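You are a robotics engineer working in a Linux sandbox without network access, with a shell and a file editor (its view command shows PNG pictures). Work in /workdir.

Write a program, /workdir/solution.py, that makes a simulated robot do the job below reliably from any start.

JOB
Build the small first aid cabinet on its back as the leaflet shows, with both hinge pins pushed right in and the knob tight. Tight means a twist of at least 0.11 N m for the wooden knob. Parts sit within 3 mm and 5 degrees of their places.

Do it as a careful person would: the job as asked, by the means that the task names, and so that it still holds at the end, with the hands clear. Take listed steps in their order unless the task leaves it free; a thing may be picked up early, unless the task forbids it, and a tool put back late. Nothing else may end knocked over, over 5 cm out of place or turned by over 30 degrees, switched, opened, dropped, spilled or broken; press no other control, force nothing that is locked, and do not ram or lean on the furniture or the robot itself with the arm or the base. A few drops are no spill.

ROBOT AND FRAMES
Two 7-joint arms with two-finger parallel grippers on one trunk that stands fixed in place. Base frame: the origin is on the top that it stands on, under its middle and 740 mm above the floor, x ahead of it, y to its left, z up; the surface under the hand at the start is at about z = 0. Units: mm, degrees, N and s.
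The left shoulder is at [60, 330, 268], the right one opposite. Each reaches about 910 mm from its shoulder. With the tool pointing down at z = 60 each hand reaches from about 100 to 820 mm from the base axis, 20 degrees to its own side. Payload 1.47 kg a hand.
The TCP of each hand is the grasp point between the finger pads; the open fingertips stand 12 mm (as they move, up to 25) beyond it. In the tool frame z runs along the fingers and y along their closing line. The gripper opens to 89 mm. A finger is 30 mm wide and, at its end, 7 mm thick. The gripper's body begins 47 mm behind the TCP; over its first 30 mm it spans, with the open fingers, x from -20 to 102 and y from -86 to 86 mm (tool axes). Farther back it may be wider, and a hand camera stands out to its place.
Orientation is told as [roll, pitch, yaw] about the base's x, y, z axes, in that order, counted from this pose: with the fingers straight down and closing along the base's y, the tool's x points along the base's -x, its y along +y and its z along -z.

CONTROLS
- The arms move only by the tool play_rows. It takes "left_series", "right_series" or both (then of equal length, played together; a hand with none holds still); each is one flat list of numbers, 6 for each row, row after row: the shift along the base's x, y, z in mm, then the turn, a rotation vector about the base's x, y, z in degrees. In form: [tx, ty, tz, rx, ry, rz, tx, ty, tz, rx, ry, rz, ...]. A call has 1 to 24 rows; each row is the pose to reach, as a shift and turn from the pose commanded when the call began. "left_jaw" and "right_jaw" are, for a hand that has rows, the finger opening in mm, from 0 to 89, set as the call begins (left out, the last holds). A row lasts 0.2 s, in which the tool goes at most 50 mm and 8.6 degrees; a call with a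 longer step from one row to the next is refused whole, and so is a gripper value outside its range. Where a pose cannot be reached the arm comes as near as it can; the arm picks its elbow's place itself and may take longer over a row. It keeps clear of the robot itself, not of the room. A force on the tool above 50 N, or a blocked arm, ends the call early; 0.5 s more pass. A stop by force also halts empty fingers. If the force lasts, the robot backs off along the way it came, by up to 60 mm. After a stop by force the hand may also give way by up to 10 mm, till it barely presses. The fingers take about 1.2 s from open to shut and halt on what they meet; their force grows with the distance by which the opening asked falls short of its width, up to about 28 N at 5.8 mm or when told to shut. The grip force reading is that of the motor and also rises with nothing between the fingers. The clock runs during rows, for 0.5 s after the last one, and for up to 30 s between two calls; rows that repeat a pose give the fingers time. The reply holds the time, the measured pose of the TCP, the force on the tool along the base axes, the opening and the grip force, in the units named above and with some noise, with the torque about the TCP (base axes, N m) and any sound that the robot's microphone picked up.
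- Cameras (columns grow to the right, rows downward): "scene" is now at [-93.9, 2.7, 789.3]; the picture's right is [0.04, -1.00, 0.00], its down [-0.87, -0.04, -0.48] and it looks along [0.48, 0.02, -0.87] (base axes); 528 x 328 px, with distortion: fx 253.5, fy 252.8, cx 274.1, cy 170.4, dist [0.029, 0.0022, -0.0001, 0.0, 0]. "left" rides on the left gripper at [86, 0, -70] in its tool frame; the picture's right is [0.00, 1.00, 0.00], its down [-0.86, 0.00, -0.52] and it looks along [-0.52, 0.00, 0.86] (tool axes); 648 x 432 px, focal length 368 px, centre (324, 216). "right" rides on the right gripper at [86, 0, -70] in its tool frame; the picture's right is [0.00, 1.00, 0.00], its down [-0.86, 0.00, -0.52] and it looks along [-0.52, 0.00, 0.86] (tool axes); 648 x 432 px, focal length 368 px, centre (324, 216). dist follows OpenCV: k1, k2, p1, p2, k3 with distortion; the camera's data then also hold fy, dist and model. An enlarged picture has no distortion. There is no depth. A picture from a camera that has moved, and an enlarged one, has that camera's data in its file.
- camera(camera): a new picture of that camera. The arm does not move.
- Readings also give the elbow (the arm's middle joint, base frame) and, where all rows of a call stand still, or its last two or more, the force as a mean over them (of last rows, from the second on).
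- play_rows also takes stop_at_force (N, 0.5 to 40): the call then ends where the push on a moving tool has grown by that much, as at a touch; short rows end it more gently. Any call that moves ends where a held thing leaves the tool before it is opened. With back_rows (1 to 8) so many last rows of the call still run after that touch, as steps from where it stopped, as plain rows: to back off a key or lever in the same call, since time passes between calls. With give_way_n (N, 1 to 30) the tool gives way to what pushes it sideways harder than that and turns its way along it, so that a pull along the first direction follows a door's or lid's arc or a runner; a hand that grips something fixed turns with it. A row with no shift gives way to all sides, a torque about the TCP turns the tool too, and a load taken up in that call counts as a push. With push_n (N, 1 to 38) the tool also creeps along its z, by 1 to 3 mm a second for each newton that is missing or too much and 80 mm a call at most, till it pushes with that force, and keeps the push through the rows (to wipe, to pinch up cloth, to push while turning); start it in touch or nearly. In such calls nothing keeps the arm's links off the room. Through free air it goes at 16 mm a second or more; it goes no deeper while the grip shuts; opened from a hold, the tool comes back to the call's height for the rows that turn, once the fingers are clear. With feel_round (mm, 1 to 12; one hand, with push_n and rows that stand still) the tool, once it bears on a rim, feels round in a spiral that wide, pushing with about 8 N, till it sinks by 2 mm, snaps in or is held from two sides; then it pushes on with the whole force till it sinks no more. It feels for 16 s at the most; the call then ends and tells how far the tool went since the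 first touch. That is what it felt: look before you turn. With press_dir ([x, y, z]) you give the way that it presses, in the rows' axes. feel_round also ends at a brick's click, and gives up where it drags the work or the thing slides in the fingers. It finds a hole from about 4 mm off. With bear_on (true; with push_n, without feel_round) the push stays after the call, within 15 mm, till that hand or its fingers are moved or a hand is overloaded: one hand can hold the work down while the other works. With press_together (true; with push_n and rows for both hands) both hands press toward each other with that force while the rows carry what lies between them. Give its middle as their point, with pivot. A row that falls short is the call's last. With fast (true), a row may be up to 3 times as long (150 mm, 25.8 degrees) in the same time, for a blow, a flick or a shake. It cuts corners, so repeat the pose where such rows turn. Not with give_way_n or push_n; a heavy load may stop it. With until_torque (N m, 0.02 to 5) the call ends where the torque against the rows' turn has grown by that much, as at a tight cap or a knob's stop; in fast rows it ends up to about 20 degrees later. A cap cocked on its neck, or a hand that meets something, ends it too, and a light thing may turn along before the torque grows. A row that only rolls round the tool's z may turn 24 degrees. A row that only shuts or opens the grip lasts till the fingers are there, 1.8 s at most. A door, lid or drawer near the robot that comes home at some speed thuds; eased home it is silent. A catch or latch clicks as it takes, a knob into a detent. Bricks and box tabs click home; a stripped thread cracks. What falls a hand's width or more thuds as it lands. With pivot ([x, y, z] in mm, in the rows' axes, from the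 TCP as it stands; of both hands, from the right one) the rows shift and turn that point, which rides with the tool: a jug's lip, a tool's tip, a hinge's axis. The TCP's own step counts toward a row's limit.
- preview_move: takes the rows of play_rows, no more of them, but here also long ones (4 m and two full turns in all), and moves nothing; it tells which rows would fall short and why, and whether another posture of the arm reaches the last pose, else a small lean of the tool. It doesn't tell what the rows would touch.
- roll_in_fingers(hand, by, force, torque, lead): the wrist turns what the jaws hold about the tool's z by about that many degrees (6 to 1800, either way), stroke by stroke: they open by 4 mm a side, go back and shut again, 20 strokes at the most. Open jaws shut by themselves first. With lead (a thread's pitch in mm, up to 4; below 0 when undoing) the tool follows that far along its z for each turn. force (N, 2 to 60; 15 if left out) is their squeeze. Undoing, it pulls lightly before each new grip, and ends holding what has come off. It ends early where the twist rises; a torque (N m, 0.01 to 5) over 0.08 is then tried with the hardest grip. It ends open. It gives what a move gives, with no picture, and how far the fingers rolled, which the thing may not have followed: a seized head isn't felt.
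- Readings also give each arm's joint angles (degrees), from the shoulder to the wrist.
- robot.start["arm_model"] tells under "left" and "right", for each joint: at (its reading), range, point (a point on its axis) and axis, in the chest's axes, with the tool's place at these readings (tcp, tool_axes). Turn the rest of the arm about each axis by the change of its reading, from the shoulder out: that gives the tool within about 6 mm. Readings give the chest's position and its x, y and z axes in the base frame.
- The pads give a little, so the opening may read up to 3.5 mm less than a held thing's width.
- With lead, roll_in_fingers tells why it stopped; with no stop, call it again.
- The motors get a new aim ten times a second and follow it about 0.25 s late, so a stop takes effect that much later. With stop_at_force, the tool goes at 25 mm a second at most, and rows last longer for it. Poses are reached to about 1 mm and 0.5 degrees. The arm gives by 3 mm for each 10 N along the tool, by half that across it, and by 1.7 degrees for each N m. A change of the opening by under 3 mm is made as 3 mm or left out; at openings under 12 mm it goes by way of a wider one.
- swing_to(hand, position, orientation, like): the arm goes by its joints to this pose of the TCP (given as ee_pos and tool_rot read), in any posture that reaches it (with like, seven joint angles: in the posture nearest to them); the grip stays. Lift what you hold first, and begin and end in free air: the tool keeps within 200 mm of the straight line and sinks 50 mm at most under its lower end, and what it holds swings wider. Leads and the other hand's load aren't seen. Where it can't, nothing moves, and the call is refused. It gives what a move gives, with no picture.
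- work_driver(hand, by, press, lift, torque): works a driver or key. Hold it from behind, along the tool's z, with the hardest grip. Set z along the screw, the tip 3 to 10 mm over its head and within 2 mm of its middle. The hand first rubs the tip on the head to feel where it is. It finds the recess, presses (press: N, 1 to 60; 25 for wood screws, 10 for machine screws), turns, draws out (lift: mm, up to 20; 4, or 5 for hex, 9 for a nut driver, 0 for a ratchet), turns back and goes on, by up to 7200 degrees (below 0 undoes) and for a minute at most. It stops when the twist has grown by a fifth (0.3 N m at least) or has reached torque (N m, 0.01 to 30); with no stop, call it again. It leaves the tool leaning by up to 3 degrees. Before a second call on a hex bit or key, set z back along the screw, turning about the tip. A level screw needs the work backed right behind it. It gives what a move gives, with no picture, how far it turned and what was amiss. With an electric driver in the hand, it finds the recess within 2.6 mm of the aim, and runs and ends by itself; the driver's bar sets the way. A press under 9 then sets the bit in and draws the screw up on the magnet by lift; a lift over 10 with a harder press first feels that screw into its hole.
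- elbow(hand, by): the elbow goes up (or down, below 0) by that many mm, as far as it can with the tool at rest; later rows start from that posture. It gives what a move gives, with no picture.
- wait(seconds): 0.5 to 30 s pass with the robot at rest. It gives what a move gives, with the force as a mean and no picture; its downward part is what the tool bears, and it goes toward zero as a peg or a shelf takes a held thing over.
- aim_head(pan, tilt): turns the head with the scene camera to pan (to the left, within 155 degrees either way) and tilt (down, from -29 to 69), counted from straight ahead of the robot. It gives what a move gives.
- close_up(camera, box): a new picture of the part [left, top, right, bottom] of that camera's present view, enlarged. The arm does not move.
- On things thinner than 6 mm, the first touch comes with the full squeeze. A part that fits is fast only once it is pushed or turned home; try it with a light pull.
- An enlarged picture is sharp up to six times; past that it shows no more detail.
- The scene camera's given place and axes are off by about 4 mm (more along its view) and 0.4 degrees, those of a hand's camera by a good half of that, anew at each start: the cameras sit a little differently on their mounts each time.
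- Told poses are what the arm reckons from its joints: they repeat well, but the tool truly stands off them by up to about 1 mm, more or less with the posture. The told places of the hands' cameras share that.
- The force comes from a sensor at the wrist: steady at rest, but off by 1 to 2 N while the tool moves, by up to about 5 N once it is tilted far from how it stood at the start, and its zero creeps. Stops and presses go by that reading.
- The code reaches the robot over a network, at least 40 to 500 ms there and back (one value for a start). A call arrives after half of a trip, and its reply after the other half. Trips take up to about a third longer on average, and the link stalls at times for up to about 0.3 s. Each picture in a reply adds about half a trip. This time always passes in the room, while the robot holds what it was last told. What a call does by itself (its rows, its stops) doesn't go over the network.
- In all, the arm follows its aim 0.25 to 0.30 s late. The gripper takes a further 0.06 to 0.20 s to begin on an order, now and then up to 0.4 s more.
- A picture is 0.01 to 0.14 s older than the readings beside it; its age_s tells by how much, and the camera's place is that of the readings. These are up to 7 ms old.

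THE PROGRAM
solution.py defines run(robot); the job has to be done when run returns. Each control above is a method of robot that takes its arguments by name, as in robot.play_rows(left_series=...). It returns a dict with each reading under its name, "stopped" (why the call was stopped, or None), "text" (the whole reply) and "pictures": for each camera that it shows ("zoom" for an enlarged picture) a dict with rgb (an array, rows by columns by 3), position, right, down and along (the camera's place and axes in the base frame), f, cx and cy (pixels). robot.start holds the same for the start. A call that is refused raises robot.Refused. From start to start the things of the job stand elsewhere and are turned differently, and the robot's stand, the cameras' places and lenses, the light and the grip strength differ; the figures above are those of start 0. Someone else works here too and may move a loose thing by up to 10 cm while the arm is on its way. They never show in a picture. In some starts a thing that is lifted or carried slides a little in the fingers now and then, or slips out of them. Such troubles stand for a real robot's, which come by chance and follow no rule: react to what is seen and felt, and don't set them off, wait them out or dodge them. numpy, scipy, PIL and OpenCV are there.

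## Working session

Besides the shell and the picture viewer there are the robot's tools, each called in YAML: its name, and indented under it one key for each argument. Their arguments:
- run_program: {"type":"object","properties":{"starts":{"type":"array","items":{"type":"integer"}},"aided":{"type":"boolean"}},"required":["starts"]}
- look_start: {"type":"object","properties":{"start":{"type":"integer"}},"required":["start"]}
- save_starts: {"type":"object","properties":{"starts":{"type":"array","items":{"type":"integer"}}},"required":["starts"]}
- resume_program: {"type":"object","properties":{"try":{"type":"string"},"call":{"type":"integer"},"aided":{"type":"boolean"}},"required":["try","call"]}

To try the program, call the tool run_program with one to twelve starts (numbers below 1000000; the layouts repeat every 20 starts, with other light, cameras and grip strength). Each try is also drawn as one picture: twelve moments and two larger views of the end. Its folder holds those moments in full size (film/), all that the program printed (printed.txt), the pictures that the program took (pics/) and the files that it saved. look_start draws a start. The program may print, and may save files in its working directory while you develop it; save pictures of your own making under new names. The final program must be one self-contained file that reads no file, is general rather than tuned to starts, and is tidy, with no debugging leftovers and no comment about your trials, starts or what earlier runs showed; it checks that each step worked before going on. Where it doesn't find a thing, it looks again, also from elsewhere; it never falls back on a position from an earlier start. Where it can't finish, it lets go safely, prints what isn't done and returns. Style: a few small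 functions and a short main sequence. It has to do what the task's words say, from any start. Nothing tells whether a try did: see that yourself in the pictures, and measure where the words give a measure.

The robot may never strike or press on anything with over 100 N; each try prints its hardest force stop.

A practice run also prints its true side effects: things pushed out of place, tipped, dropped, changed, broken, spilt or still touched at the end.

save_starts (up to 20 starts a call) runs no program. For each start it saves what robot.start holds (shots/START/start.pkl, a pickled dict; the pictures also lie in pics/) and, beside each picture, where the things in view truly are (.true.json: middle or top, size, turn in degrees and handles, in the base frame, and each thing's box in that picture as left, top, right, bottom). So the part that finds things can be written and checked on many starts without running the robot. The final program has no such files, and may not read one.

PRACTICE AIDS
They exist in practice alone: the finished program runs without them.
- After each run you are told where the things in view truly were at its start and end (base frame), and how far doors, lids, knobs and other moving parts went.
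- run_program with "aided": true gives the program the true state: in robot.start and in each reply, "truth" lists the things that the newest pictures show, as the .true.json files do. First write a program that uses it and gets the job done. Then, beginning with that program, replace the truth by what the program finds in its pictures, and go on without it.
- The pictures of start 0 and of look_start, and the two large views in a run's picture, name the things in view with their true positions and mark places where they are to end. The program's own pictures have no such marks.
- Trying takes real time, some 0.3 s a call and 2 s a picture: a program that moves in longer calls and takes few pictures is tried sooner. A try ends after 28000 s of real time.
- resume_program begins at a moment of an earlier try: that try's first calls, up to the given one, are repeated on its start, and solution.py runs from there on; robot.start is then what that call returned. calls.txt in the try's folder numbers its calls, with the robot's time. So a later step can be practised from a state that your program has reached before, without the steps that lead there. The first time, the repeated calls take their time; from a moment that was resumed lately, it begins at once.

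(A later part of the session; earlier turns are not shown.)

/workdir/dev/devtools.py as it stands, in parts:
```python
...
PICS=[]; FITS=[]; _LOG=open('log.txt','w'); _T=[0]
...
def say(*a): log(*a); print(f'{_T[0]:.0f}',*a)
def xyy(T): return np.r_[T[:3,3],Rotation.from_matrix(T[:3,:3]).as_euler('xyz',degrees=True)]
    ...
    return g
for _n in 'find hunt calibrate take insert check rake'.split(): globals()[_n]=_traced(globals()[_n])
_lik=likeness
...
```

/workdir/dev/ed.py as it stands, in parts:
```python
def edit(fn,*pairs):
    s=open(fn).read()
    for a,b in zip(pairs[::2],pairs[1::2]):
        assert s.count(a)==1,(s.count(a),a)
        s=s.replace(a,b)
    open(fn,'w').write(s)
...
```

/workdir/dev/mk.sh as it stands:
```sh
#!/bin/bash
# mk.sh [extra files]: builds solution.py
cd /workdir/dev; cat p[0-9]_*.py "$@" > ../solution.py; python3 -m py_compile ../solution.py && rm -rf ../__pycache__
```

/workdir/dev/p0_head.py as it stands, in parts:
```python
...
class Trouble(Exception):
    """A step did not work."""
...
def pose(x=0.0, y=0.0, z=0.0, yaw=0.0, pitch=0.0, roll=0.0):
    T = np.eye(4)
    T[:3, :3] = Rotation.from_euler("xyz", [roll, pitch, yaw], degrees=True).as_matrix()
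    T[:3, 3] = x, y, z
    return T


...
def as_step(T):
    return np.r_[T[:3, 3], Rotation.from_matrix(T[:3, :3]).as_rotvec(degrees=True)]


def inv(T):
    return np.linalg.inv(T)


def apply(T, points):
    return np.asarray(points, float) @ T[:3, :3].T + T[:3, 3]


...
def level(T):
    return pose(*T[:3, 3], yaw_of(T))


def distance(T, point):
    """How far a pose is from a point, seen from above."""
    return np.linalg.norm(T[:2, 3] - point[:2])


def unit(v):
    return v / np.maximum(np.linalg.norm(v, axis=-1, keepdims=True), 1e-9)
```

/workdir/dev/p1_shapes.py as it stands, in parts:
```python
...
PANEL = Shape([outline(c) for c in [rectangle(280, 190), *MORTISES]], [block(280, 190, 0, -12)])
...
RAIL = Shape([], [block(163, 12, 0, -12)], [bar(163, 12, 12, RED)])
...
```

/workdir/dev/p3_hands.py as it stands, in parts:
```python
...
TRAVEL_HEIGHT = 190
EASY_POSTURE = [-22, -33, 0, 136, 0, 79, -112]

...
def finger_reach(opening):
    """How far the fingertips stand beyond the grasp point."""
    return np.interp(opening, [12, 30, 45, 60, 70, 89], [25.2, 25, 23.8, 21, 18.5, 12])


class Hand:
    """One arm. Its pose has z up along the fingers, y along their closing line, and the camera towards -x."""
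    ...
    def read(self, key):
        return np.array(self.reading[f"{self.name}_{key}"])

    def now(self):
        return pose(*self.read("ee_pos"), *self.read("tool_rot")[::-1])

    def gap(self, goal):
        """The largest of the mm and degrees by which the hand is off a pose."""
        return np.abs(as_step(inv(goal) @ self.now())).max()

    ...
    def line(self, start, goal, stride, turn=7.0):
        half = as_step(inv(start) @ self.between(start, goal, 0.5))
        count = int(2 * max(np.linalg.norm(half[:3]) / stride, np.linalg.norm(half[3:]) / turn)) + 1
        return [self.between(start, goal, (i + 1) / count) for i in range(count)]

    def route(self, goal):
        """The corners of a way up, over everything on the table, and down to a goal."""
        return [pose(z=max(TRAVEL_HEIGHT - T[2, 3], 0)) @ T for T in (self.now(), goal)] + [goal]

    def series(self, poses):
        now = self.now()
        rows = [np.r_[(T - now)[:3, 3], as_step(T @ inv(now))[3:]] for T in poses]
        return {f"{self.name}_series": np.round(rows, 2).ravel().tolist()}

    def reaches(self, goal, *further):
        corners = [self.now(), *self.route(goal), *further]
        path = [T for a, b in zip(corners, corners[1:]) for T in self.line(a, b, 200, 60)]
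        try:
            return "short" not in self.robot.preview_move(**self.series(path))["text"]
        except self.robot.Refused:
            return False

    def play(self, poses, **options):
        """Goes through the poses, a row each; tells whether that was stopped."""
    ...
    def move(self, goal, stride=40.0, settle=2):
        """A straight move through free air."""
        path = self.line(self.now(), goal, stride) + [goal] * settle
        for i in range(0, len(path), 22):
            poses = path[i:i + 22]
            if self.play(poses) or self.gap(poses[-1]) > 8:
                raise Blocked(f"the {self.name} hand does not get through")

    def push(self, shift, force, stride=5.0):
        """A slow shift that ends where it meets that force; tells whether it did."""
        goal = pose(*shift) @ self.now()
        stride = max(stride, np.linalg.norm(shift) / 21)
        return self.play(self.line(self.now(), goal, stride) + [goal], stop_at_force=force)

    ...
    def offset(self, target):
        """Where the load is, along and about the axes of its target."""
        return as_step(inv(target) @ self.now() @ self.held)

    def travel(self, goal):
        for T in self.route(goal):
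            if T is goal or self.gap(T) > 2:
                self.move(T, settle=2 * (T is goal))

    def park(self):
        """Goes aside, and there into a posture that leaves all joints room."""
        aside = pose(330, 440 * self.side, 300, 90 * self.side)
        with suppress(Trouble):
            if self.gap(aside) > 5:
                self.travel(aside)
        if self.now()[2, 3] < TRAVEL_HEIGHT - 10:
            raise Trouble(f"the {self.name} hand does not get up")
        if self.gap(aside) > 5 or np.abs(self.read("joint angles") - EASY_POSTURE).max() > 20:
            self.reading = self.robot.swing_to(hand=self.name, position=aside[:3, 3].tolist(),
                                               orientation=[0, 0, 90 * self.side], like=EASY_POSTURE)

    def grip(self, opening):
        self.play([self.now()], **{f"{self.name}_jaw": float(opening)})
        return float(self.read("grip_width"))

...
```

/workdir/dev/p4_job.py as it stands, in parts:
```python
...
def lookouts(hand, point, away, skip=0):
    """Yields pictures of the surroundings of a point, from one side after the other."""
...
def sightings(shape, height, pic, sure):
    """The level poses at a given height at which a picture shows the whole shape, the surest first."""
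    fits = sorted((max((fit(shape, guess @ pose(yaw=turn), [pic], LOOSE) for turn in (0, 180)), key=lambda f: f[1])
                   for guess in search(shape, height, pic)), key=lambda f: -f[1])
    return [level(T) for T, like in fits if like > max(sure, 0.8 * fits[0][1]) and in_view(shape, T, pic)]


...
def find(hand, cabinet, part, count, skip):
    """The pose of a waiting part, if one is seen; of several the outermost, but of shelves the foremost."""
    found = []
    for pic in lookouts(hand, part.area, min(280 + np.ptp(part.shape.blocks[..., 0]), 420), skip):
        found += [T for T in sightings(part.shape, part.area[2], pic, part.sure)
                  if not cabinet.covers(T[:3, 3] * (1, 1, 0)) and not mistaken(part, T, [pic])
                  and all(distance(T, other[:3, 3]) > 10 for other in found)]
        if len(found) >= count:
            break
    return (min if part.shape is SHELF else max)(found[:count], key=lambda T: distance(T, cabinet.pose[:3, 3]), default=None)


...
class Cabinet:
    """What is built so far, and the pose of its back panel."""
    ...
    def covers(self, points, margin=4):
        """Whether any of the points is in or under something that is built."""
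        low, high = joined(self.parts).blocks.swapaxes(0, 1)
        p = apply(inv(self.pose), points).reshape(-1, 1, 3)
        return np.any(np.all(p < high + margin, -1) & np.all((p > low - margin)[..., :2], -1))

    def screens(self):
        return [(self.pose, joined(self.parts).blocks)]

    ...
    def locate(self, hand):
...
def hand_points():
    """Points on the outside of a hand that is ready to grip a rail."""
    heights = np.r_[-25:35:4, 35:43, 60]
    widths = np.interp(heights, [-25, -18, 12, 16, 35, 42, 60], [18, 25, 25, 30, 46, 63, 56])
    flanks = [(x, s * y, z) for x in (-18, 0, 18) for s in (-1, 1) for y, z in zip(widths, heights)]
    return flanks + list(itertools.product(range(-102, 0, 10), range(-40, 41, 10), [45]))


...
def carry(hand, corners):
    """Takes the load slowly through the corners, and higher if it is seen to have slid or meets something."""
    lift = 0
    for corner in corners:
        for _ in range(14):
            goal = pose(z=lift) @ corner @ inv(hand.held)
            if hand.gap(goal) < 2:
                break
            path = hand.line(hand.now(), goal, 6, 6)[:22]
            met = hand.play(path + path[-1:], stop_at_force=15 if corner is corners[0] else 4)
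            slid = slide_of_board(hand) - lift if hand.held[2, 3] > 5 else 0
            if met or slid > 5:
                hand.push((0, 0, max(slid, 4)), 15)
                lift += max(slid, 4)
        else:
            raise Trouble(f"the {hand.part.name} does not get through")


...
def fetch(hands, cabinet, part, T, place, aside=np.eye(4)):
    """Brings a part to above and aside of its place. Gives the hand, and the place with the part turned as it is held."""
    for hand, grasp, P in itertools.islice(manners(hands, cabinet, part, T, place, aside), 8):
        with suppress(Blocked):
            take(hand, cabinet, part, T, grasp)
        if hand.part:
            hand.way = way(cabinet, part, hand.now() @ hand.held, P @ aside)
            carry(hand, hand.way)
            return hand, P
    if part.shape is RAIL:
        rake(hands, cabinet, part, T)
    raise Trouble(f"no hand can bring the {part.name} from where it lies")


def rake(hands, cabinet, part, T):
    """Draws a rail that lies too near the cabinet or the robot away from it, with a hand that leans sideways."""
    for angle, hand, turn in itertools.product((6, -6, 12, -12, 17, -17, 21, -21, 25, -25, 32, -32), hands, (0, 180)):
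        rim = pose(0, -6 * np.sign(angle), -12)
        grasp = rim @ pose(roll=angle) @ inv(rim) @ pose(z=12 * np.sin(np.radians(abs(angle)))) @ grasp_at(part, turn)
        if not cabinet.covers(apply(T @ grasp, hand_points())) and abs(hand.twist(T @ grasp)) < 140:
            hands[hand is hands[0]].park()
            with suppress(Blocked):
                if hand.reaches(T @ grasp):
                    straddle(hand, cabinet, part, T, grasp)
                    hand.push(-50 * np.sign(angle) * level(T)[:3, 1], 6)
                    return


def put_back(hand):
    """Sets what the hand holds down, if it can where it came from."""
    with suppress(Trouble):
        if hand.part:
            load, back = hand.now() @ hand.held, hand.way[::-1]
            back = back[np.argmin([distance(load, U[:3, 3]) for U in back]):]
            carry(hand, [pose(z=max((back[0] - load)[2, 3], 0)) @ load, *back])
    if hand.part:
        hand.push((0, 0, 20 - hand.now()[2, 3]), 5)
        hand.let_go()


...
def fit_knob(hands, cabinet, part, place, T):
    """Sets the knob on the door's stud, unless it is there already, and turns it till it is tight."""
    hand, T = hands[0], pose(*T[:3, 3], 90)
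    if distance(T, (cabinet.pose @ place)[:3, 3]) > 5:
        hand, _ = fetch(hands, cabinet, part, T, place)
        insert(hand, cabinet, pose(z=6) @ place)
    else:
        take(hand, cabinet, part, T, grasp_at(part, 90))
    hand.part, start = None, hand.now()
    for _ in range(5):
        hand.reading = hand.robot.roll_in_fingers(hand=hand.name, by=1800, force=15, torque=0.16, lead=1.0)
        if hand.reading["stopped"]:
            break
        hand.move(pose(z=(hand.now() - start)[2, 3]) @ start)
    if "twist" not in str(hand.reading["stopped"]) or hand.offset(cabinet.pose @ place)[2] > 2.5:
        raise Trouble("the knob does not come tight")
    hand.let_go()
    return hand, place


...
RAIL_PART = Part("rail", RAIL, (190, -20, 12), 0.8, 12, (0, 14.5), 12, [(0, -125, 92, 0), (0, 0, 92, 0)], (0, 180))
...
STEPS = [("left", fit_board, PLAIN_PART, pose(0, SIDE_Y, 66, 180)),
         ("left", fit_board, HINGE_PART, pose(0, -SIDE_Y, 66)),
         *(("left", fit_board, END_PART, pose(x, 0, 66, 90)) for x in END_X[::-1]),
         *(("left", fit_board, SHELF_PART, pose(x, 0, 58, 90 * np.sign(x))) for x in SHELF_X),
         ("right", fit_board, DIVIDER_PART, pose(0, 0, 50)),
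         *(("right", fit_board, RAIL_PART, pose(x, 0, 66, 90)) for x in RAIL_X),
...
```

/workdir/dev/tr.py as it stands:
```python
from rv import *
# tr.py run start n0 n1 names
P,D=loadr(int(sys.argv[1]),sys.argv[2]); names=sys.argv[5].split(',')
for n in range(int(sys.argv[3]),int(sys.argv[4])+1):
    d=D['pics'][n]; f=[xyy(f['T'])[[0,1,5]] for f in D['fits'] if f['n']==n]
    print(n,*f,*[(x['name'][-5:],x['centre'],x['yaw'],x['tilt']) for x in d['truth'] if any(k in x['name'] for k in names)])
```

```bash
cd /workdir/dev; echo == 20; W=230 ./lg 35 20 590 610 | grep -v cand | tail -9; python3 tr.py 35 20 78 84 rail 2>/dev/null | tail -12; echo == 22; W=330 ./lg 35 22 1290 1470 "ROLL|TROUBLE|offset|PROBE|INHAND|>> " | tail -32; echo == 24;  W=230 ./lg 35 24 870 894 | tail -24; echo == 23; W=230 ./lg 35 23 1850 1878 | tail -14
```

```text
== 20
 600.5 r n=5 goal [136.02 -3.18 91.5 0. 0. -93.12] err [0.25 -0.61 -0.1 -0.1 0.2 0.42] F [0.2 0.5 -0.3] M [-0.09 0.03 0.] w 88.4 q7 -58.9 
 602.3 r n=1 {'right_jaw': 22.0} goal [135.4 -3.4 91.4 -0.1 0.2 -92.7] err [0.2 0.01 1.1 0. 0. -0.1] F [0.2 0.8 -0.1] M [-0.13 0.02 -0.01] w 22.4 q7 -58.9 
 602.3 PIC 90 right [135.4 -3.6 92.5 -0.1 0.2 -92.8]
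 602.3 FIT straddle RAIL pic 90 moved [-0.23 -0.03 -0.12 -0. 0. -0.25] like 0.94 -> [134.95 -23.39 11.88 -0. 0. 86.63]
 603.6 r n=3 goal [134.95 -23.38 81.38 0. -0. -93.37] err [-1.02 0.59 -0.48 -0.1 -0.2 -0.03] F [0. 0.7 -0.1] M [-0.13 -0.03 -0.01] w 22.4 q7 -59.4 
 606.6 r n=12 touch=6 goal [135.6 -22.4 25.9 -0.1 -0.2 -93.4] err [0.79 0.05 -0.7 -0. -0.1 -0.] F [-0.1 0.8 -0.3] M [-0.13 -0.04 -0.01] w 22.4 q7 -62.7 
 607.9 r n=1 {'right_jaw': 0.0} goal [135.6 -23.2 25.2 -0.1 -0.3 -93.4] err [0. 0. 0. -0. -0. -0.] F [-0.2 0.8 -0.3] M [-0.12 -0.05 0.] w 0.0 q7 -62.7 
 609.1 r n=1 {'right_jaw': 22.0} goal [135.6 -23.2 25.2 -0.1 -0.3 -93.4] err [0. 0. 0. -0. -0. -0.] F [-0.2 1. -0.1] M [-0.15 -0.04 0.] w 22.0 q7 -62.7 
 609.1 TROUBLE the fingers missed the rail
78 (' rail', [178.0, 117.0, 6.0], -2.0, 0) (' rail', [135.0, -24.0, 6.0], -3.0, 0) (' rail', [265.0, 73.0, 6.0], -1.0, 0)
79 (' rail', [178.0, 117.0, 6.0], -2.0, 0) (' rail', [135.0, -24.0, 6.0], -3.0, 0) (' rail', [265.0, 73.0, 6.0], -1.0, 0)
80 (' rail', [178.0, 117.0, 6.0], -2.0, 0) (' rail', [135.0, -24.0, 6.0], -3.0, 0) (' rail', [265.0, 73.0, 6.0], -1.0, 0)
81 (' rail', [178.0, 117.0, 6.0], -2.0, 0) (' rail', [135.0, -24.0, 6.0], -3.0, 0) (' rail', [265.0, 73.0, 6.0], -1.0, 0)
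82 (' rail', [178.0, 117.0, 6.0], -2.0, 0) (' rail', [135.0, -24.0, 6.0], -3.0, 0) (' rail', [265.0, 73.0, 6.0], -1.0, 0)
83 (' rail', [178.0, 117.0, 6.0], -2.0, 0) (' rail', [135.0, -24.0, 6.0], -3.0, 0) (' rail', [265.0, 73.0, 6.0], -1.0, 0)
84 (' rail', [178.0, 117.0, 6.0], -2.0, 0) (' rail', [135.0, -24.0, 6.0], -3.0, 0) (' rail', [265.0, 73.0, 6.0], -1.0, 0)
== 22
 1308.5 ROLL None [469.7, -4.0, 133.4] 44.6 ['fingers rolled: 1010.0']
 1378.3 ROLL None [469.1, -2.4, 131.9] 44.6 ['fingers rolled: 1010.0']
 1408.0 ROLL the twist at the wrist rose to the torque asked for [470.3, -3.3, 131.5] 44.6 ['fingers rolled: 137.0']
 1408.0 offset None [1.59 0.02 2.7 -1.49 -0.42 91.59] fit_knob
 1408.0 TROUBLE the knob does not come tight
 1422.9 >> hunt right knob
 1442.7 >> take right knob
 1465.4 ROLL the twist at the wrist rose to the torque asked for [466.6, -3.2, 124.2] 43.9 ['fingers rolled: 1.0']
 1465.4 offset None [-3.07 0.11 -4.85 0.09 0.6 2.17] fit_knob
 1468.4 >> check right knob
== 24
 870.3 r n=4 touch=4 goal [398.84 -74.27 134.05 0. 0.03 178.18] err [-0.26 -0.18 -0.65 0.4 0.36 -0.38] F [0.4 -0.3 -3.2] M [0.05 0.06 0.02] w 65.9 q7 27.4 
 874.3 r n=17 touch=4 goal [398.52 -73.93 134.05 0. 0.03 -91.82] err [0.56 0.2 0.95 -0.1 -0.13 0.02] F [-0.1 -0.3 -3.] M [0.05 -0.01 0.02] w 65.9 q7 -54.1 
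 874.3 PIC 106 right [398.7 -74.5 135. -0.1 -0.1 -91.8]
 874.3 INHAND door 106 [0.3 -6.6 1.] tilt 0
 874.3 FIT refit joined pic 106 moved [-0. -0.65 -0.03 0. 0. -0.08] like 0.20 -> [379.87 -73.66 11.04 0. 0. -91.9]
 874.3 offset door [0.58 0.82 26.95 -0.1 -0.13 0.1] touch_down
 875.7 r n=3 goal [397.87 -73.93 135. 0. 0.03 -91.9] err [-0.53 -0.09 -0.9 -0.1 -0.13 0.] F [0. -0.4 -2.6] M [0.06 0. 0.02] w 65.9 q7 -53.8 
 875.7 offset door [-0.49 -0.12 26.05 -0.1 -0.13 0.] touch_down
 879.8 r n=19 touch=5 goal [397.8 -73.4 102.05 -0.1 -0.1 -91.9] err [-0.18 -0.32 6.15 0. -0. 0.] F [0.3 -0.1 -2.3] M [-0.06 0.05 -0.01] w 65.9 q7 -44.9 STOP18 by as much as was asked; the commanded pose now lies on the row's line,
 879.8 offset door [-0.68 -0.43 0.15 -0.1 -0.13 0.] touch_down
 881.3 r n=4 touch=15 goal [397.5 -73.2 123.2 -0.1 -0.1 -91.9] err [0.01 -0.2 0.1 0. -0. 0.] F [0.2 -0.5 -2.9] M [0.08 0.04 0.03] w 65.9 q7 -50.3 
 883.5 r n=8 goal [364.62 -70.81 156.48 14.02 2.94 -91.17] err [0.2 -0.08 -0.26 -0.03 0.02 0.27] F [0. -0.4 -3.1] M [0.06 0.02 0.03] w 65.9 q7 -65.3 
 885.7 r n=8 touch=3 goal [368.23 -71.12 141.65 14. 2.9 -90.9] err [-0.14 0.44 0.25 0. 0. -0.] F [-0.2 -0.4 -3.5] M [0.06 -0.02 0.04] w 65.9 q7 -64.4 
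 887.6 r n=9 touch=2 goal [368.3 -80. 142. 14. 2.9 -90.9] err [-4.19 0.08 -0.24 0. 0. -0.] F [-0.1 0.3 -3.6] M [0.07 -0.03 -0.01] w 65.9 q7 -65.2 STOP7 by as much as was asked; the commanded pose now lies on the row's line, as far
 892.1 r n=18 touch=8 goal [379.83 -74.64 109.2 0. 0.03 -91.9] err [0.98 -0.6 3.8 0.2 -0.13 -0.2] F [0.3 -0.5 -2.4] M [0.12 0.05 0.04] w 65.9 q7 -55.8 STOP18 by as much as was asked; the commanded pose now lies on the row's line, 
 893.4 r n=5 touch=4 goal [379.2 -75.6 109. 0.2 -0.1 -92.1] err [-0.2 0.31 4. 0.1 -0.1 0.1] F [0.5 -0.2 -2.7] M [0.05 0.07 0.03] w 65.9 q7 -55.4 STOP4 by as much as was asked; the commanded pose now lies on the row's line, as far 
 893.4 offset door [2.15 -0.21 4.8 0.3 -0.23 -0.1] fit_door
 893.4 TROUBLE the door does not lie flat
== 23
 1864.0 PIC 205 right [478.3 -422.7 231.6 0.1 21.3 -90.]
 1864.0 cand KNOB 205 0.87 [504.7 -427.4 30. -0. -0. -16.2]
 1864.0 cand KNOB 205 0.87 [504.7 -427.4 30. 0. 0. 163.8]
 1864.0 >> take right knob
 1866.1 r n=4 goal [504.68 -407.43 190. 0. 0. -90.] err [-0.73 0.52 0. 0. 0.2 -0.1] F [0.2 0.8 -0.1] M [-0.1 0.03 0.] w 88.8 q7 -99.6 
 1867.8 r n=5 goal [504.68 -407.43 104. 0. 0. -90.] err [0.37 0.02 0.1 -0. -0.3 -0.1] F [-0.3 0.4 -0.2] M [-0.05 -0.03 0.] w 88.8 q7 -101.8 
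 1869.4 r n=1 {'right_jaw': 40.0} goal [504.7 -407.8 104.1 0. -0.3 -90.1] err [0. -0.2 0.1 0. -0. 0.] F [-0.4 0.3 -0.2] M [-0.03 -0.06 0.] w 39.6 q7 -101.8 
 1869.4 PIC 206 right [504.5 -407.8 104.2 0. -0.3 -90.1]
 1869.4 FIT straddle KNOB pic 206 moved [0.29 -0.1 0.1 -0. -0. -0.] like 0.98 -> [504.78 -427.13 30.1 -0. -0. 90.]
 1870.8 r n=3 goal [504.78 -427.13 94.1 0. 0. -90.] err [0.47 -0.28 -0.5 -0. 0.2 -0.] F [0.2 0.1 -0.2] M [-0.01 0.04 0.] w 39.6 q7 -105.8 
 1873.8 r n=12 touch=6 goal [504.5 -427.6 38.6 0. 0.2 -90.] err [-0.6 0.4 0.1 -0. 0. 0.] F [0. 0.3 0.2] M [-0.03 0. 0.] w 39.6 q7 -108.7 
 1875.3 r n=1 {'right_jaw': 0.0} goal [504.9 -427. 38.7 0. 0.2 -90.] err [0. 0. -0.1 -0. 0. 0.] F [0.1 0.3 0.1] M [-0.03 0.01 0.] w 0.0 q7 -108.7 
 1877.0 r n=1 {'right_jaw': 40.0} goal [504.9 -427. 38.6 0. 0.2 -90.] err [0. -0.1 0. -0. 0. 0.] F [0. 0.3 0.1] M [-0.04 0.01 0.] w 39.9 q7 -108.7 
 1877.0 TROUBLE the fingers missed the knob
```

```bash
cd /workdir/dev; mkdir -p old/v35; cp p?_*.py old/v35/; cat ed.py; cat > /tmp/e.py <<'EOF'
from ed import *
edit('p3_hands.py','''        now = self.now()
        rows = [np.r_[(T - now)[:3, 3], as_step(T @ inv(now))[3:]] for T in poses]
        return {f"{self.name}_series": np.round(rows, 2).ravel().tolist()}
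''','''        now, rows = self.now(), [np.zeros(6)]
        for T in poses:
            turn = as_step(T @ inv(now))[3:]
            turn = min(turn, turn - 360 * unit(turn), key=lambda v: np.linalg.norm(v - rows[-1][3:]))
            rows.append(np.r_[(T - now)[:3, 3], turn])
        return {f"{self.name}_series": np.round(rows[1:], 2).ravel().tolist()}
''','''    def travel(self, goal):
        for T in self.route(goal):
            if T is goal or self.gap(T) > 2:
                self.move(T, settle=2 * (T is goal))
''','''    def raise_elbow(self):
        """Turning the hand swings the elbow aside bit by bit, till a joint runs out of room; this undoes that."""
        if abs(self.read("joint angles")[2]) > 20:
            self.reading = self.robot.elbow(hand=self.name, by=300)

    def travel(self, goal):
        for T in self.route(goal):
            if T is goal or self.gap(T) > 2:
                self.raise_elbow()
                self.move(T, settle=2 * (T is goal))
''','''        aside = pose(330, 440 * self.side, 300, 90 * self.side)
        with suppress(Trouble):
            if self.gap(aside) > 5:
                self.travel(aside)
        if self.now()[2, 3] < TRAVEL_HEIGHT - 10:
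            raise Trouble(f"the {self.name} hand does not get up")
''','''        aside = pose(310, 500 * self.side, 300, 90 * self.side)
        with suppress(Blocked):
            if self.gap(aside) > 5:
                self.travel(aside)
        if self.now()[2, 3] < TRAVEL_HEIGHT - 10:
            self.push(20 * unit(self.now()[:3, 3]), 10)  # away from the trunk
            raise Trouble(f"the {self.name} hand does not get up")
''','EASY_POSTURE = [-22, -33, 0, 136, 0, 79, -112]','EASY_POSTURE = [-34, -32, 0, 135, 0, 78, -124]')
edit('p4_job.py','''    lift = 0
    for corner in corners:
''','''    lift = 0
    for corner in corners:
        hand.raise_elbow()
''','''    def screens(self):''','''    def clearance(self, T):
        """How far a pose is from the back panel, seen from above."""
        return np.linalg.norm(np.maximum(abs(inv(self.pose) @ T)[:2, 3] - PANEL.blocks[0, 1, :2], 0))

    def screens(self):''','''key=lambda T: distance(T, cabinet.pose[:3, 3]), default=None)''','''key=cabinet.clearance, default=None)''',
'''        rake(hands, cabinet, part, T)''','''        drag(hands, cabinet, T)''')
s=open('p4_job.py').read(); a=s.index('def rake('); b=s.index('def put_back(')
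s=s[:a]+'''def roomier(cabinet, T):
    """Yields the shifts that take a rail to where the cabinet and the robot leave a hand room, the shortest first."""
    rail = apply(T, np.linspace((-81, 0, -6), (81, 0, -6), 9))
    for length, angle in itertools.product((30, 50, 70, 100, 140, 180), range(0, 360, 45)):
        shift = length * (level(T) @ pose(yaw=angle))[:3, 0]
        end = pose(*shift) @ T
        if cabinet.clearance(end) > 75 and distance(end, (0, 0)) > 135 and not cabinet.covers(np.linspace(rail, rail + shift), 0):
            yield shift


def drag(hands, cabinet, T):
    """Draws a rail that no hand can get round to a better spot, with the fingertips pressing on its top."""
    for shift, (hand, other) in itertools.product(itertools.islice(roomier(cabinet, T), 6), (hands, hands[::-1])):
        other.park()
        for lean, turn in itertools.product((0, 3, -3, 15, -15, 30, -30), (90, -90)):
            touch = level(T) @ pose(yaw=turn, pitch=lean) @ pose(-15 * np.sign(lean), 0, finger_reach(45))
            if not cabinet.covers(apply(touch, hand_points())) and hand.reaches(touch, pose(*shift) @ touch, pose(*shift[:2], 150) @ touch):
                hand.grip(45)
                hand.travel(pose(z=20) @ touch)
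                if hand.push((0, 0, -25), 3) and hand.gap(touch) < 4:
                    hand.play(hand.line(hand.now(), pose(*shift) @ hand.now(), 8), push_n=6)
                return hand.push((0, 0, 20), 15)


'''+s[b:]
open('p4_job.py','w').write(s)
edit('p4_job.py','hand.offset(cabinet.pose @ place)[2] > 2.5:\n        raise Trouble("the knob','hand.offset(cabinet.pose @ place)[2] > 4:\n        raise Trouble("the knob')
edit('devtools.py','check rake','check drag')
EOF
python3 /tmp/e.py
cat > x6.py <<'EOF'

def _run(robot):
    left, right = Hand(robot, "left"), Hand(robot, "right"); hands=(right,left); cabinet=Cabinet()
    left.park(); right.park(); cabinet.locate(right)
    real=list(cabinet.parts); fake=real+[(s[2].shape,s[3]) for s in STEPS[:7]]
    for k in range(3):
        right.park(); left.park()
        found=[]
        for pic in lookouts(right,RAIL_PART.area,420):
            found=sightings(RAIL,12,pic,.8); break
        T=min(found,key=cabinet.clearance) if k<2 else min(found,key=lambda T:distance(T,(0,0)))
        say([xyy(U)[[0,1,5]].round() for U in found],[(x['centre'],x['tilt']) for x in PICS[-1]['truth']if 'rail' in x['name']])
        cabinet.parts=fake; say('shift',next(roomier(cabinet,T)))
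        try: drag(hands,cabinet,T)
        except Trouble: pass
        cabinet.parts=real
    right.park(); left.park()
EOF
./mk.sh devtools.py x6.py
```

```text
def edit(fn,*pairs):
    s=open(fn).read()
    for a,b in zip(pairs[::2],pairs[1::2]):
        assert s.count(a)==1,(s.count(a),a)
        s=s.replace(a,b)
    open(fn,'w').write(s)
def redef(fn,name,new):
    """replace a top-level def or a method"""
    import re
    s=open(fn).read(); m=re.search(r'^( *)def '+name+r'\(',s,re.M); ind=m[1]
    e=re.search(r'\n\n+(?= {0,%d}\S)'%len(ind),s[m.start():]); end=m.start()+e.start() if e else len(s.rstrip('\n'))
    s=s[:m.start()]+new.strip('\n')+s[end:] if new.strip() else s[:m.start()]+s[end:].lstrip('\n')
    open(fn,'w').write(s)Traceback (most recent call last):
  File "/tmp/e.py", line 1, in <module>
    from ed import *
ModuleNotFoundError: No module named 'ed'
```

run_program:
  starts: [29,31,19]
  aided: true

```text
start 29: the program ran to its end; ended at 32 s after 17 calls; force stops 0; side effects: none; picture: runs/037_start29/film.png
truly, at the start (base frame, mm): cabinet back panel middle [367.0, 45.0, 6.0], turned -88.0 degrees; hinge side middle [339.0, 307.0, 47.0], turned 168.0 degrees; plain side middle [328.0, 257.0, 41.0], turned 168.0 degrees; end board middle [373.0, 472.0, 46.0], turned -102.0 degrees; grooved shelf middle [355.0, 386.0, 42.0], turned -102.0 degrees; end board middle [364.0, 429.0, 46.0], turned -102.0 degrees; grooved shelf middle [346.0, 343.0, 42.0], turned -102.0 degrees; divider middle [367.0, -418.0, 30.0], turned -13.0 degrees; guard rail middle [141.0, 31.0, 6.0], turned 10.0 degrees; guard rail middle [193.0, -109.0, 6.0], turned 2.0 degrees; guard rail middle [239.0, 28.0, 6.0], turned 4.0 degrees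; glazed cabinet door middle [360.0, -238.0, 30.0], turned 180.0 degrees; hinge pin middle [231.0, -387.0, 13.0], turned -103.0 degrees; hinge pin middle [275.0, -397.0, 13.0], turned -103.0 degrees; wooden knob middle [496.0, -374.0, 15.0], turned -109.0 degrees; leaflet middle [633.0, 37.0, 133.0], turned -90.0 degrees
truly, at the end (base frame, mm): cabinet back panel middle [367.0, 45.0, 6.0], turned -88.0 degrees; hinge side middle [339.0, 307.0, 47.0], turned 168.0 degrees; plain side middle [328.0, 257.0, 41.0], turned 168.0 degrees; end board middle [373.0, 472.0, 46.0], turned -102.0 degrees; grooved shelf middle [355.0, 386.0, 42.0], turned -102.0 degrees; end board middle [364.0, 429.0, 46.0], turned -102.0 degrees; grooved shelf middle [346.0, 343.0, 42.0], turned -102.0 degrees; divider middle [367.0, -418.0, 30.0], turned -13.0 degrees; guard rail middle [141.0, 31.0, 6.0], turned 10.0 degrees; guard rail middle [193.0, -109.0, 6.0], turned 2.0 degrees; guard rail middle [239.0, 28.0, 6.0], turned 4.0 degrees; glazed cabinet door middle [360.0, -238.0, 30.0], turned 180.0 degrees; hinge pin middle [231.0, -387.0, 13.0], turned -103.0 degrees; hinge pin middle [275.0, -397.0, 13.0], turned -103.0 degrees; board stand middle [351.0, 365.0, 15.0], turned -102.0 degrees; red knob middle [305.0, 565.0, 16.0], turned -90.0 degrees
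CRASH AttributeError("'Cabinet' object has no attribute 'clearance'")
end 31.3 2 pics

start 31: the program ran to its end; ended at 31 s after 18 calls; force stops 0; side effects: none; picture: runs/037_start31/film.png
truly, at the start (base frame, mm): cabinet back panel middle [386.0, -49.0, 6.0], turned -95.0 degrees; hinge side middle [337.0, 201.0, 47.0], turned -167.0 degrees; plain side middle [348.0, 152.0, 41.0], turned -167.0 degrees; end board middle [300.0, 367.0, 46.0], turned -77.0 degrees; grooved shelf middle [319.0, 281.0, 42.0], turned -77.0 degrees; end board middle [310.0, 324.0, 46.0], turned -77.0 degrees; grooved shelf middle [329.0, 238.0, 42.0], turned -77.0 degrees; divider middle [241.0, -483.0, 30.0], turned 12.0 degrees; guard rail middle [191.0, 9.0, 6.0], turned 19.0 degrees; guard rail middle [162.0, -207.0, 6.0], turned -18.0 degrees; guard rail middle [250.0, -52.0, 6.0], turned 1.0 degrees; glazed cabinet door middle [366.0, -327.0, 30.0], turned 178.0 degrees; wooden knob middle [365.0, -497.0, 15.0], turned -84.0 degrees; board stand middle [324.0, 259.0, 15.0], turned -77.0 degrees; leaflet middle [629.0, -80.0, 133.0], turned -90.0 degrees; door rest middle [366.0, -334.0, 9.0], turned -2.0 degrees
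truly, at the end (base frame, mm): cabinet back panel middle [386.0, -49.0, 6.0], turned -95.0 degrees; hinge side middle [337.0, 201.0, 47.0], turned -167.0 degrees; plain side middle [348.0, 152.0, 41.0], turned -167.0 degrees; end board middle [300.0, 367.0, 46.0], turned -77.0 degrees; grooved shelf middle [319.0, 281.0, 42.0], turned -77.0 degrees; end board middle [310.0, 324.0, 46.0], turned -77.0 degrees; grooved shelf middle [329.0, 238.0, 42.0], turned -77.0 degrees; guard rail middle [191.0, 9.0, 6.0], turned 19.0 degrees; guard rail middle [162.0, -207.0, 6.0], turned -18.0 degrees; guard rail middle [250.0, -52.0, 6.0], turned 1.0 degrees; glazed cabinet door middle [366.0, -327.0, 30.0], turned 178.0 degrees; red knob middle [305.0, 465.0, 16.0], turned -90.0 degrees; short glazing bead middle [415.0, 460.0, 9.0], turned -90.0 degrees; short glazing bead middle [415.0, 505.0, 9.0], turned -90.0 degrees; long glazing bead middle [380.0, 550.0, 9.0], turned 0.0 degrees; first aid sign middle [230.0, 540.0, 6.0], turned 180.0 degrees
CRASH AttributeError("'Cabinet' object has no attribute 'clearance'")
end 30.7 2 pics

start 19: the program ran to its end; ended at 36 s after 18 calls; force stops 0; side effects: none; picture: runs/037_start19/film.png
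truly, at the start (base frame, mm): cabinet back panel middle [316.0, -19.0, 6.0], turned -90.0 degrees; hinge side middle [258.0, 239.0, 47.0], turned -172.0 degrees; plain side middle [265.0, 188.0, 41.0], turned -172.0 degrees; end board middle [234.0, 406.0, 46.0], turned -82.0 degrees; grooved shelf middle [246.0, 319.0, 42.0], turned -82.0 degrees; end board middle [240.0, 363.0, 46.0], turned -82.0 degrees; grooved shelf middle [253.0, 275.0, 42.0], turned -82.0 degrees; divider middle [320.0, -449.0, 30.0], turned -5.0 degrees; guard rail middle [99.0, 63.0, 6.0], turned 5.0 degrees; guard rail middle [126.0, -178.0, 6.0], turned 3.0 degrees; guard rail middle [170.0, -52.0, 6.0], turned 9.0 degrees; glazed cabinet door middle [313.0, -276.0, 30.0], turned 179.0 degrees; hinge pin middle [225.0, -440.0, 13.0], turned -95.0 degrees; wooden knob middle [497.0, -360.0, 15.0], turned -109.0 degrees; leaflet middle [579.0, -30.0, 133.0], turned -90.0 degrees; door rest middle [312.0, -283.0, 9.0], turned -1.0 degrees
truly, at the end (base frame, mm): cabinet back panel middle [316.0, -19.0, 6.0], turned -90.0 degrees; hinge side middle [258.0, 239.0, 47.0], turned -172.0 degrees; plain side middle [265.0, 188.0, 41.0], turned -172.0 degrees; end board middle [234.0, 406.0, 46.0], turned -82.0 degrees; grooved shelf middle [246.0, 319.0, 42.0], turned -82.0 degrees; end board middle [240.0, 363.0, 46.0], turned -82.0 degrees; grooved shelf middle [253.0, 275.0, 42.0], turned -82.0 degrees; divider middle [320.0, -449.0, 30.0], turned -5.0 degrees; guard rail middle [99.0, 63.0, 6.0], turned 5.0 degrees; guard rail middle [126.0, -178.0, 6.0], turned 3.0 degrees; guard rail middle [170.0, -52.0, 6.0], turned 9.0 degrees; glazed cabinet door middle [313.0, -276.0, 30.0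], turned 179.0 degrees; hinge pin middle [225.0, -440.0, 13.0], turned -95.0 degrees; red knob middle [255.0, 515.0, 16.0], turned -90.0 degrees; short glazing bead middle [365.0, 510.0, 9.0], turned -90.0 degrees; short glazing bead middle [365.0, 555.0, 9.0], turned -90.0 degrees
CRASH AttributeError("'Cabinet' object has no attribute 'clearance'")
end 35.5 2 pics
```

```bash
cd /workdir/dev; cp ed.py /tmp/ed.py; python3 /tmp/e.py && ./mk.sh devtools.py x6.py && grep -c "def drag" ../solution.py
```

```text
1
```

run_program:
  starts: [29,31,19]
  aided: true

```text
start 29: the program ran to its end; ended at 122 s after 71 calls; force stops 0; side effects: none; picture: runs/038_start29/film.png
truly, at the start (base frame, mm): cabinet back panel middle [367.0, 45.0, 6.0], turned -88.0 degrees; hinge side middle [339.0, 307.0, 47.0], turned 168.0 degrees; plain side middle [328.0, 257.0, 41.0], turned 168.0 degrees; end board middle [373.0, 472.0, 46.0], turned -102.0 degrees; grooved shelf middle [355.0, 386.0, 42.0], turned -102.0 degrees; end board middle [364.0, 429.0, 46.0], turned -102.0 degrees; grooved shelf middle [346.0, 343.0, 42.0], turned -102.0 degrees; divider middle [367.0, -418.0, 30.0], turned -13.0 degrees; guard rail middle [141.0, 31.0, 6.0], turned 10.0 degrees; guard rail middle [193.0, -109.0, 6.0], turned 2.0 degrees; guard rail middle [239.0, 28.0, 6.0], turned 4.0 degrees; glazed cabinet door middle [360.0, -238.0, 30.0], turned 180.0 degrees; hinge pin middle [231.0, -387.0, 13.0], turned -103.0 degrees; hinge pin middle [275.0, -397.0, 13.0], turned -103.0 degrees; wooden knob middle [496.0, -374.0, 15.0], turned -109.0 degrees; leaflet middle [633.0, 37.0, 133.0], turned -90.0 degrees
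truly, at the end (base frame, mm): cabinet back panel middle [367.0, 45.0, 6.0], turned -88.0 degrees; hinge side middle [339.0, 307.0, 47.0], turned 168.0 degrees; plain side middle [328.0, 257.0, 41.0], turned 168.0 degrees; end board middle [373.0, 472.0, 46.0], turned -102.0 degrees; grooved shelf middle [355.0, 386.0, 42.0], turned -102.0 degrees; end board middle [364.0, 429.0, 46.0], turned -102.0 degrees; grooved shelf middle [346.0, 343.0, 42.0], turned -102.0 degrees; divider middle [367.0, -418.0, 30.0], turned -13.0 degrees; guard rail middle [145.0, 18.0, 6.0], turned 10.0 degrees; guard rail middle [184.0, -110.0, 6.0], turned 8.0 degrees; guard rail middle [219.0, -25.0, 6.0], turned 5.0 degrees; glazed cabinet door middle [360.0, -238.0, 30.0], turned 180.0 degrees; hinge pin middle [275.0, -397.0, 13.0], turned -103.0 degrees; wooden knob middle [496.0, -374.0, 15.0], turned -109.0 degrees; red knob middle [305.0, 565.0, 16.0], turned -90.0 degrees; pin block middle [314.0, -406.0, 8.0], turned -103.0 degrees
37 [array([238.,  27., -86.]), array([ 191., -111.,  -88.]), array([138.,  30., -80.])] [([141.0, 31.0, 6.0], 0), ([193.0, -109.0, 6.0], 0), ([239.0, 28.0, 6.0], 0)]
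37 shift [-49.88  -3.41   0.  ]
69 [array([227., -27., -86.]), array([138.,  29., -80.]), array([ 191., -112.,  -88.])] [([141.0, 31.0, 6.0], 0), ([193.0, -109.0, 6.0], 0), ([229.0, -25.0, 6.0], 90)]
69 shift [-29.94  -1.96   0.  ]
99 [array([217., -26.,  95.]), array([138.,  29., -80.]), array([ 182., -113.,   98.])] [([141.0, 31.0, 6.0], 0), ([184.0, -110.0, 6.0], 0), ([219.0, -25.0, 6.0], 90)]
99 shift [  5.18 -29.55   0.  ]
end 120.4 4 pics

start 31: the program ran to its end; ended at 129 s after 74 calls; force stops 0; side effects: none; picture: runs/038_start31/film.png
truly, at the start (base frame, mm): cabinet back panel middle [386.0, -49.0, 6.0], turned -95.0 degrees; hinge side middle [337.0, 201.0, 47.0], turned -167.0 degrees; plain side middle [348.0, 152.0, 41.0], turned -167.0 degrees; end board middle [300.0, 367.0, 46.0], turned -77.0 degrees; grooved shelf middle [319.0, 281.0, 42.0], turned -77.0 degrees; end board middle [310.0, 324.0, 46.0], turned -77.0 degrees; grooved shelf middle [329.0, 238.0, 42.0], turned -77.0 degrees; divider middle [241.0, -483.0, 30.0], turned 12.0 degrees; guard rail middle [191.0, 9.0, 6.0], turned 19.0 degrees; guard rail middle [162.0, -207.0, 6.0], turned -18.0 degrees; guard rail middle [250.0, -52.0, 6.0], turned 1.0 degrees; glazed cabinet door middle [366.0, -327.0, 30.0], turned 178.0 degrees; wooden knob middle [365.0, -497.0, 15.0], turned -84.0 degrees; board stand middle [324.0, 259.0, 15.0], turned -77.0 degrees; leaflet middle [629.0, -80.0, 133.0], turned -90.0 degrees; door rest middle [366.0, -334.0, 9.0], turned -2.0 degrees
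truly, at the end (base frame, mm): cabinet back panel middle [362.0, -89.0, 6.0], turned -97.0 degrees; hinge side middle [337.0, 201.0, 47.0], turned -167.0 degrees; plain side middle [348.0, 152.0, 41.0], turned -167.0 degrees; end board middle [300.0, 367.0, 46.0], turned -77.0 degrees; grooved shelf middle [319.0, 281.0, 42.0], turned -77.0 degrees; end board middle [310.0, 324.0, 46.0], turned -77.0 degrees; grooved shelf middle [329.0, 238.0, 42.0], turned -77.0 degrees; divider middle [241.0, -483.0, 30.0], turned 12.0 degrees; guard rail middle [176.0, 29.0, 6.0], turned 19.0 degrees; guard rail middle [162.0, -207.0, 6.0], turned -18.0 degrees; guard rail middle [230.0, -33.0, 6.0], turned 1.0 degrees; glazed cabinet door middle [366.0, -327.0, 30.0], turned 178.0 degrees; hinge pin middle [104.0, -513.0, 13.0], turned -78.0 degrees; hinge pin middle [148.0, -503.0, 13.0], turned -78.0 degrees; wooden knob middle [365.0, -497.0, 15.0], turned -84.0 degrees; red knob middle [305.0, 465.0, 16.0], turned -90.0 degrees
43 [array([251., -48., -88.]), array([190.,  13., -71.]), array([ 163., -203.,   72.])] [([191.0, 9.0, 6.0], 0), ([162.0, -207.0, 6.0], 0), ([250.0, -52.0, 6.0], 0)]
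43 shift [-36.55  34.12   0.  ]
74 [array([239., -36., -89.]), array([181.,  19., 109.])] [([182.0, 16.0, 6.0], 0), ([162.0, -207.0, 6.0], 0), ([239.0, -40.0, 6.0], 0)]
74 shift [-21.74  20.67   0.  ]
104 [array([230., -29., -88.]), array([177.,  23., 109.])] [([178.0, 19.0, 6.0], 0), ([162.0, -207.0, 6.0], 0), ([230.0, -33.0, 6.0], 0)]
104 shift [-9.99 28.29  0.  ]
end 128.4 4 pics

start 19: the program ran to its end; ended at 146 s after 74 calls; force stops 0; side effects: none; picture: runs/038_start19/film.png
truly, at the start (base frame, mm): cabinet back panel middle [316.0, -19.0, 6.0], turned -90.0 degrees; hinge side middle [258.0, 239.0, 47.0], turned -172.0 degrees; plain side middle [265.0, 188.0, 41.0], turned -172.0 degrees; end board middle [234.0, 406.0, 46.0], turned -82.0 degrees; grooved shelf middle [246.0, 319.0, 42.0], turned -82.0 degrees; end board middle [240.0, 363.0, 46.0], turned -82.0 degrees; grooved shelf middle [253.0, 275.0, 42.0], turned -82.0 degrees; divider middle [320.0, -449.0, 30.0], turned -5.0 degrees; guard rail middle [99.0, 63.0, 6.0], turned 5.0 degrees; guard rail middle [126.0, -178.0, 6.0], turned 3.0 degrees; guard rail middle [170.0, -52.0, 6.0], turned 9.0 degrees; glazed cabinet door middle [313.0, -276.0, 30.0], turned 179.0 degrees; hinge pin middle [225.0, -440.0, 13.0], turned -95.0 degrees; wooden knob middle [497.0, -360.0, 15.0], turned -109.0 degrees; leaflet middle [579.0, -30.0, 133.0], turned -90.0 degrees; door rest middle [312.0, -283.0, 9.0], turned -1.0 degrees
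truly, at the end (base frame, mm): cabinet back panel middle [316.0, -19.0, 6.0], turned -90.0 degrees; hinge side middle [258.0, 239.0, 47.0], turned -172.0 degrees; plain side middle [265.0, 188.0, 41.0], turned -172.0 degrees; end board middle [234.0, 406.0, 46.0], turned -82.0 degrees; grooved shelf middle [246.0, 319.0, 42.0], turned -82.0 degrees; end board middle [240.0, 363.0, 46.0], turned -82.0 degrees; grooved shelf middle [253.0, 275.0, 42.0], turned -82.0 degrees; divider middle [320.0, -449.0, 30.0], turned -5.0 degrees; guard rail middle [99.0, 73.0, 6.0], turned 5.0 degrees; guard rail middle [126.0, -178.0, 6.0], turned 3.0 degrees; guard rail middle [150.0, -40.0, 6.0], turned 9.0 degrees; glazed cabinet door middle [313.0, -276.0, 30.0], turned 179.0 degrees; hinge pin middle [180.0, -436.0, 13.0], turned -95.0 degrees; hinge pin middle [225.0, -440.0, 13.0], turned -95.0 degrees; wooden knob middle [497.0, -360.0, 15.0], turned -109.0 degrees; red knob middle [255.0, 515.0, 16.0], turned -90.0 degrees
47 [array([99., 70., 96.]), array([171., -48.,  99.]), array([ 126., -174.,  -87.])] [([99.0, 63.0, 6.0], 0), ([126.0, -178.0, 6.0], 0), ([170.0, -52.0, 6.0], 0)]
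47 shift [-24.21  17.72   0.  ]
81 [array([99., 70., 96.]), array([160., -41.,  99.]), array([ 127., -173.,  -87.])] [([99.0, 63.0, 6.0], 0), ([126.0, -178.0, 6.0], 0), ([159.0, -46.0, 6.0], 0)]
81 shift [-24.29  17.61   0.  ]
116 [array([99., 70., 96.]), array([150., -35.,  99.]), array([ 126., -173.,  -87.])] [([99.0, 63.0, 6.0], 0), ([126.0, -178.0, 6.0], 0), ([150.0, -40.0, 6.0], 0)]
116 shift [-2.99 29.85  0.  ]
end 146.2 4 pics
```

```bash
cd /workdir/dev; W=330 ./lg 38 29 37 66 "touch|push_n|PREV|reach" | head; echo; W=330 ./lg 38 19 47 80 "touch|push_n|PREV|reach" | head -12;  echo; W=330 ./lg 38 31 43 70 "touch|push_n|PREV|reach" | head -12
```

```text
 47.4 r n=6 touch=3 goal [237.8 26.9 30.5 0. -0.1 3.9] err [0.25 0.59 5.1 -0. -0. 0.] F [-0.1 0. 0.6] M [-0.04 0. 0.] w 44.9 q7 -117.2 STOP6 by as much as was asked; the commanded pose now lies on the row's line, as far along as the tool got
 49.4 r n=7 {'push_n': 6} goal [188.12 24.09 35.6 0. -0.1 3.9] err [-0.28 0.63 -5.6 0. -0.1 0.1] F [0. 0.2 -0.4] M [-0.02 0. 0.] w 44.4 q7 -110.4 
 51.1 r n=5 touch=15 goal [187.8 24.7 50. 0. -0.2 4.] err [0.25 -0.72 0.1 -0. 0.1 -0.1] F [0. 0.3 0.] M [-0.05 0. 0.] w 44.4 q7 -112.4 

 59.4 r n=7 touch=3 goal [171.2 -47.8 30.8 0. -0.1 8.8] err [0.15 0.28 4.8 -0. 0. -0.1] F [0.2 0. 0.5] M [0.02 0. 0.01] w 44.4 q7 -122.2 STOP7 by as much as was asked; the commanded pose now lies on the row's line, as far along as the tool got
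 61.1 r n=4 {'push_n': 6} goal [147.09 -29.78 35.6 0. -0.1 8.7] err [0.71 -0.03 -0. 0. -0.2 -0.] F [2.2 -1.5 6.] M [-0.01 -0.1 -0.03] w 44.7 q7 -116.4 
 63.2 r n=6 touch=15 goal [147.8 -29.7 55.6 0. -0.3 8.7] err [-0.7 0.11 -2.2 0.1 0.2 -0.] F [0.1 -0.3 -0.1] M [0.04 0.01 0.] w 44.4 q7 -118.0 

 53.2 r n=7 touch=3 goal [250.8 -48.7 30.1 0.1 0. 1.7] err [-0.09 0.51 5.4 -0.1 0. 0.] F [0.1 0.2 1.1] M [-0.06 0.03 0.01] w 45.1 q7 -125.8 STOP7 by as much as was asked; the commanded pose now lies on the row's line, as far along as the tool got
 55.3 r n=7 {'push_n': 6} goal [214.15 -14.08 35.5 0. 0. 1.7] err [0.45 -0.03 -0.3 -0.2 0. -0.] F [2.4 -0.9 5.9] M [-0.24 0.03 0.07] w 45.6 q7 -117.1 
 57.0 r n=5 touch=15 goal [214.6 -14.1 55.2 -0.2 0. 1.7] err [-0.8 -0.07 -2.4 0.3 0. 0.] F [0.1 -0.1 -0.4] M [0.02 0.02 0.] w 45.1 q7 -118.2 
```

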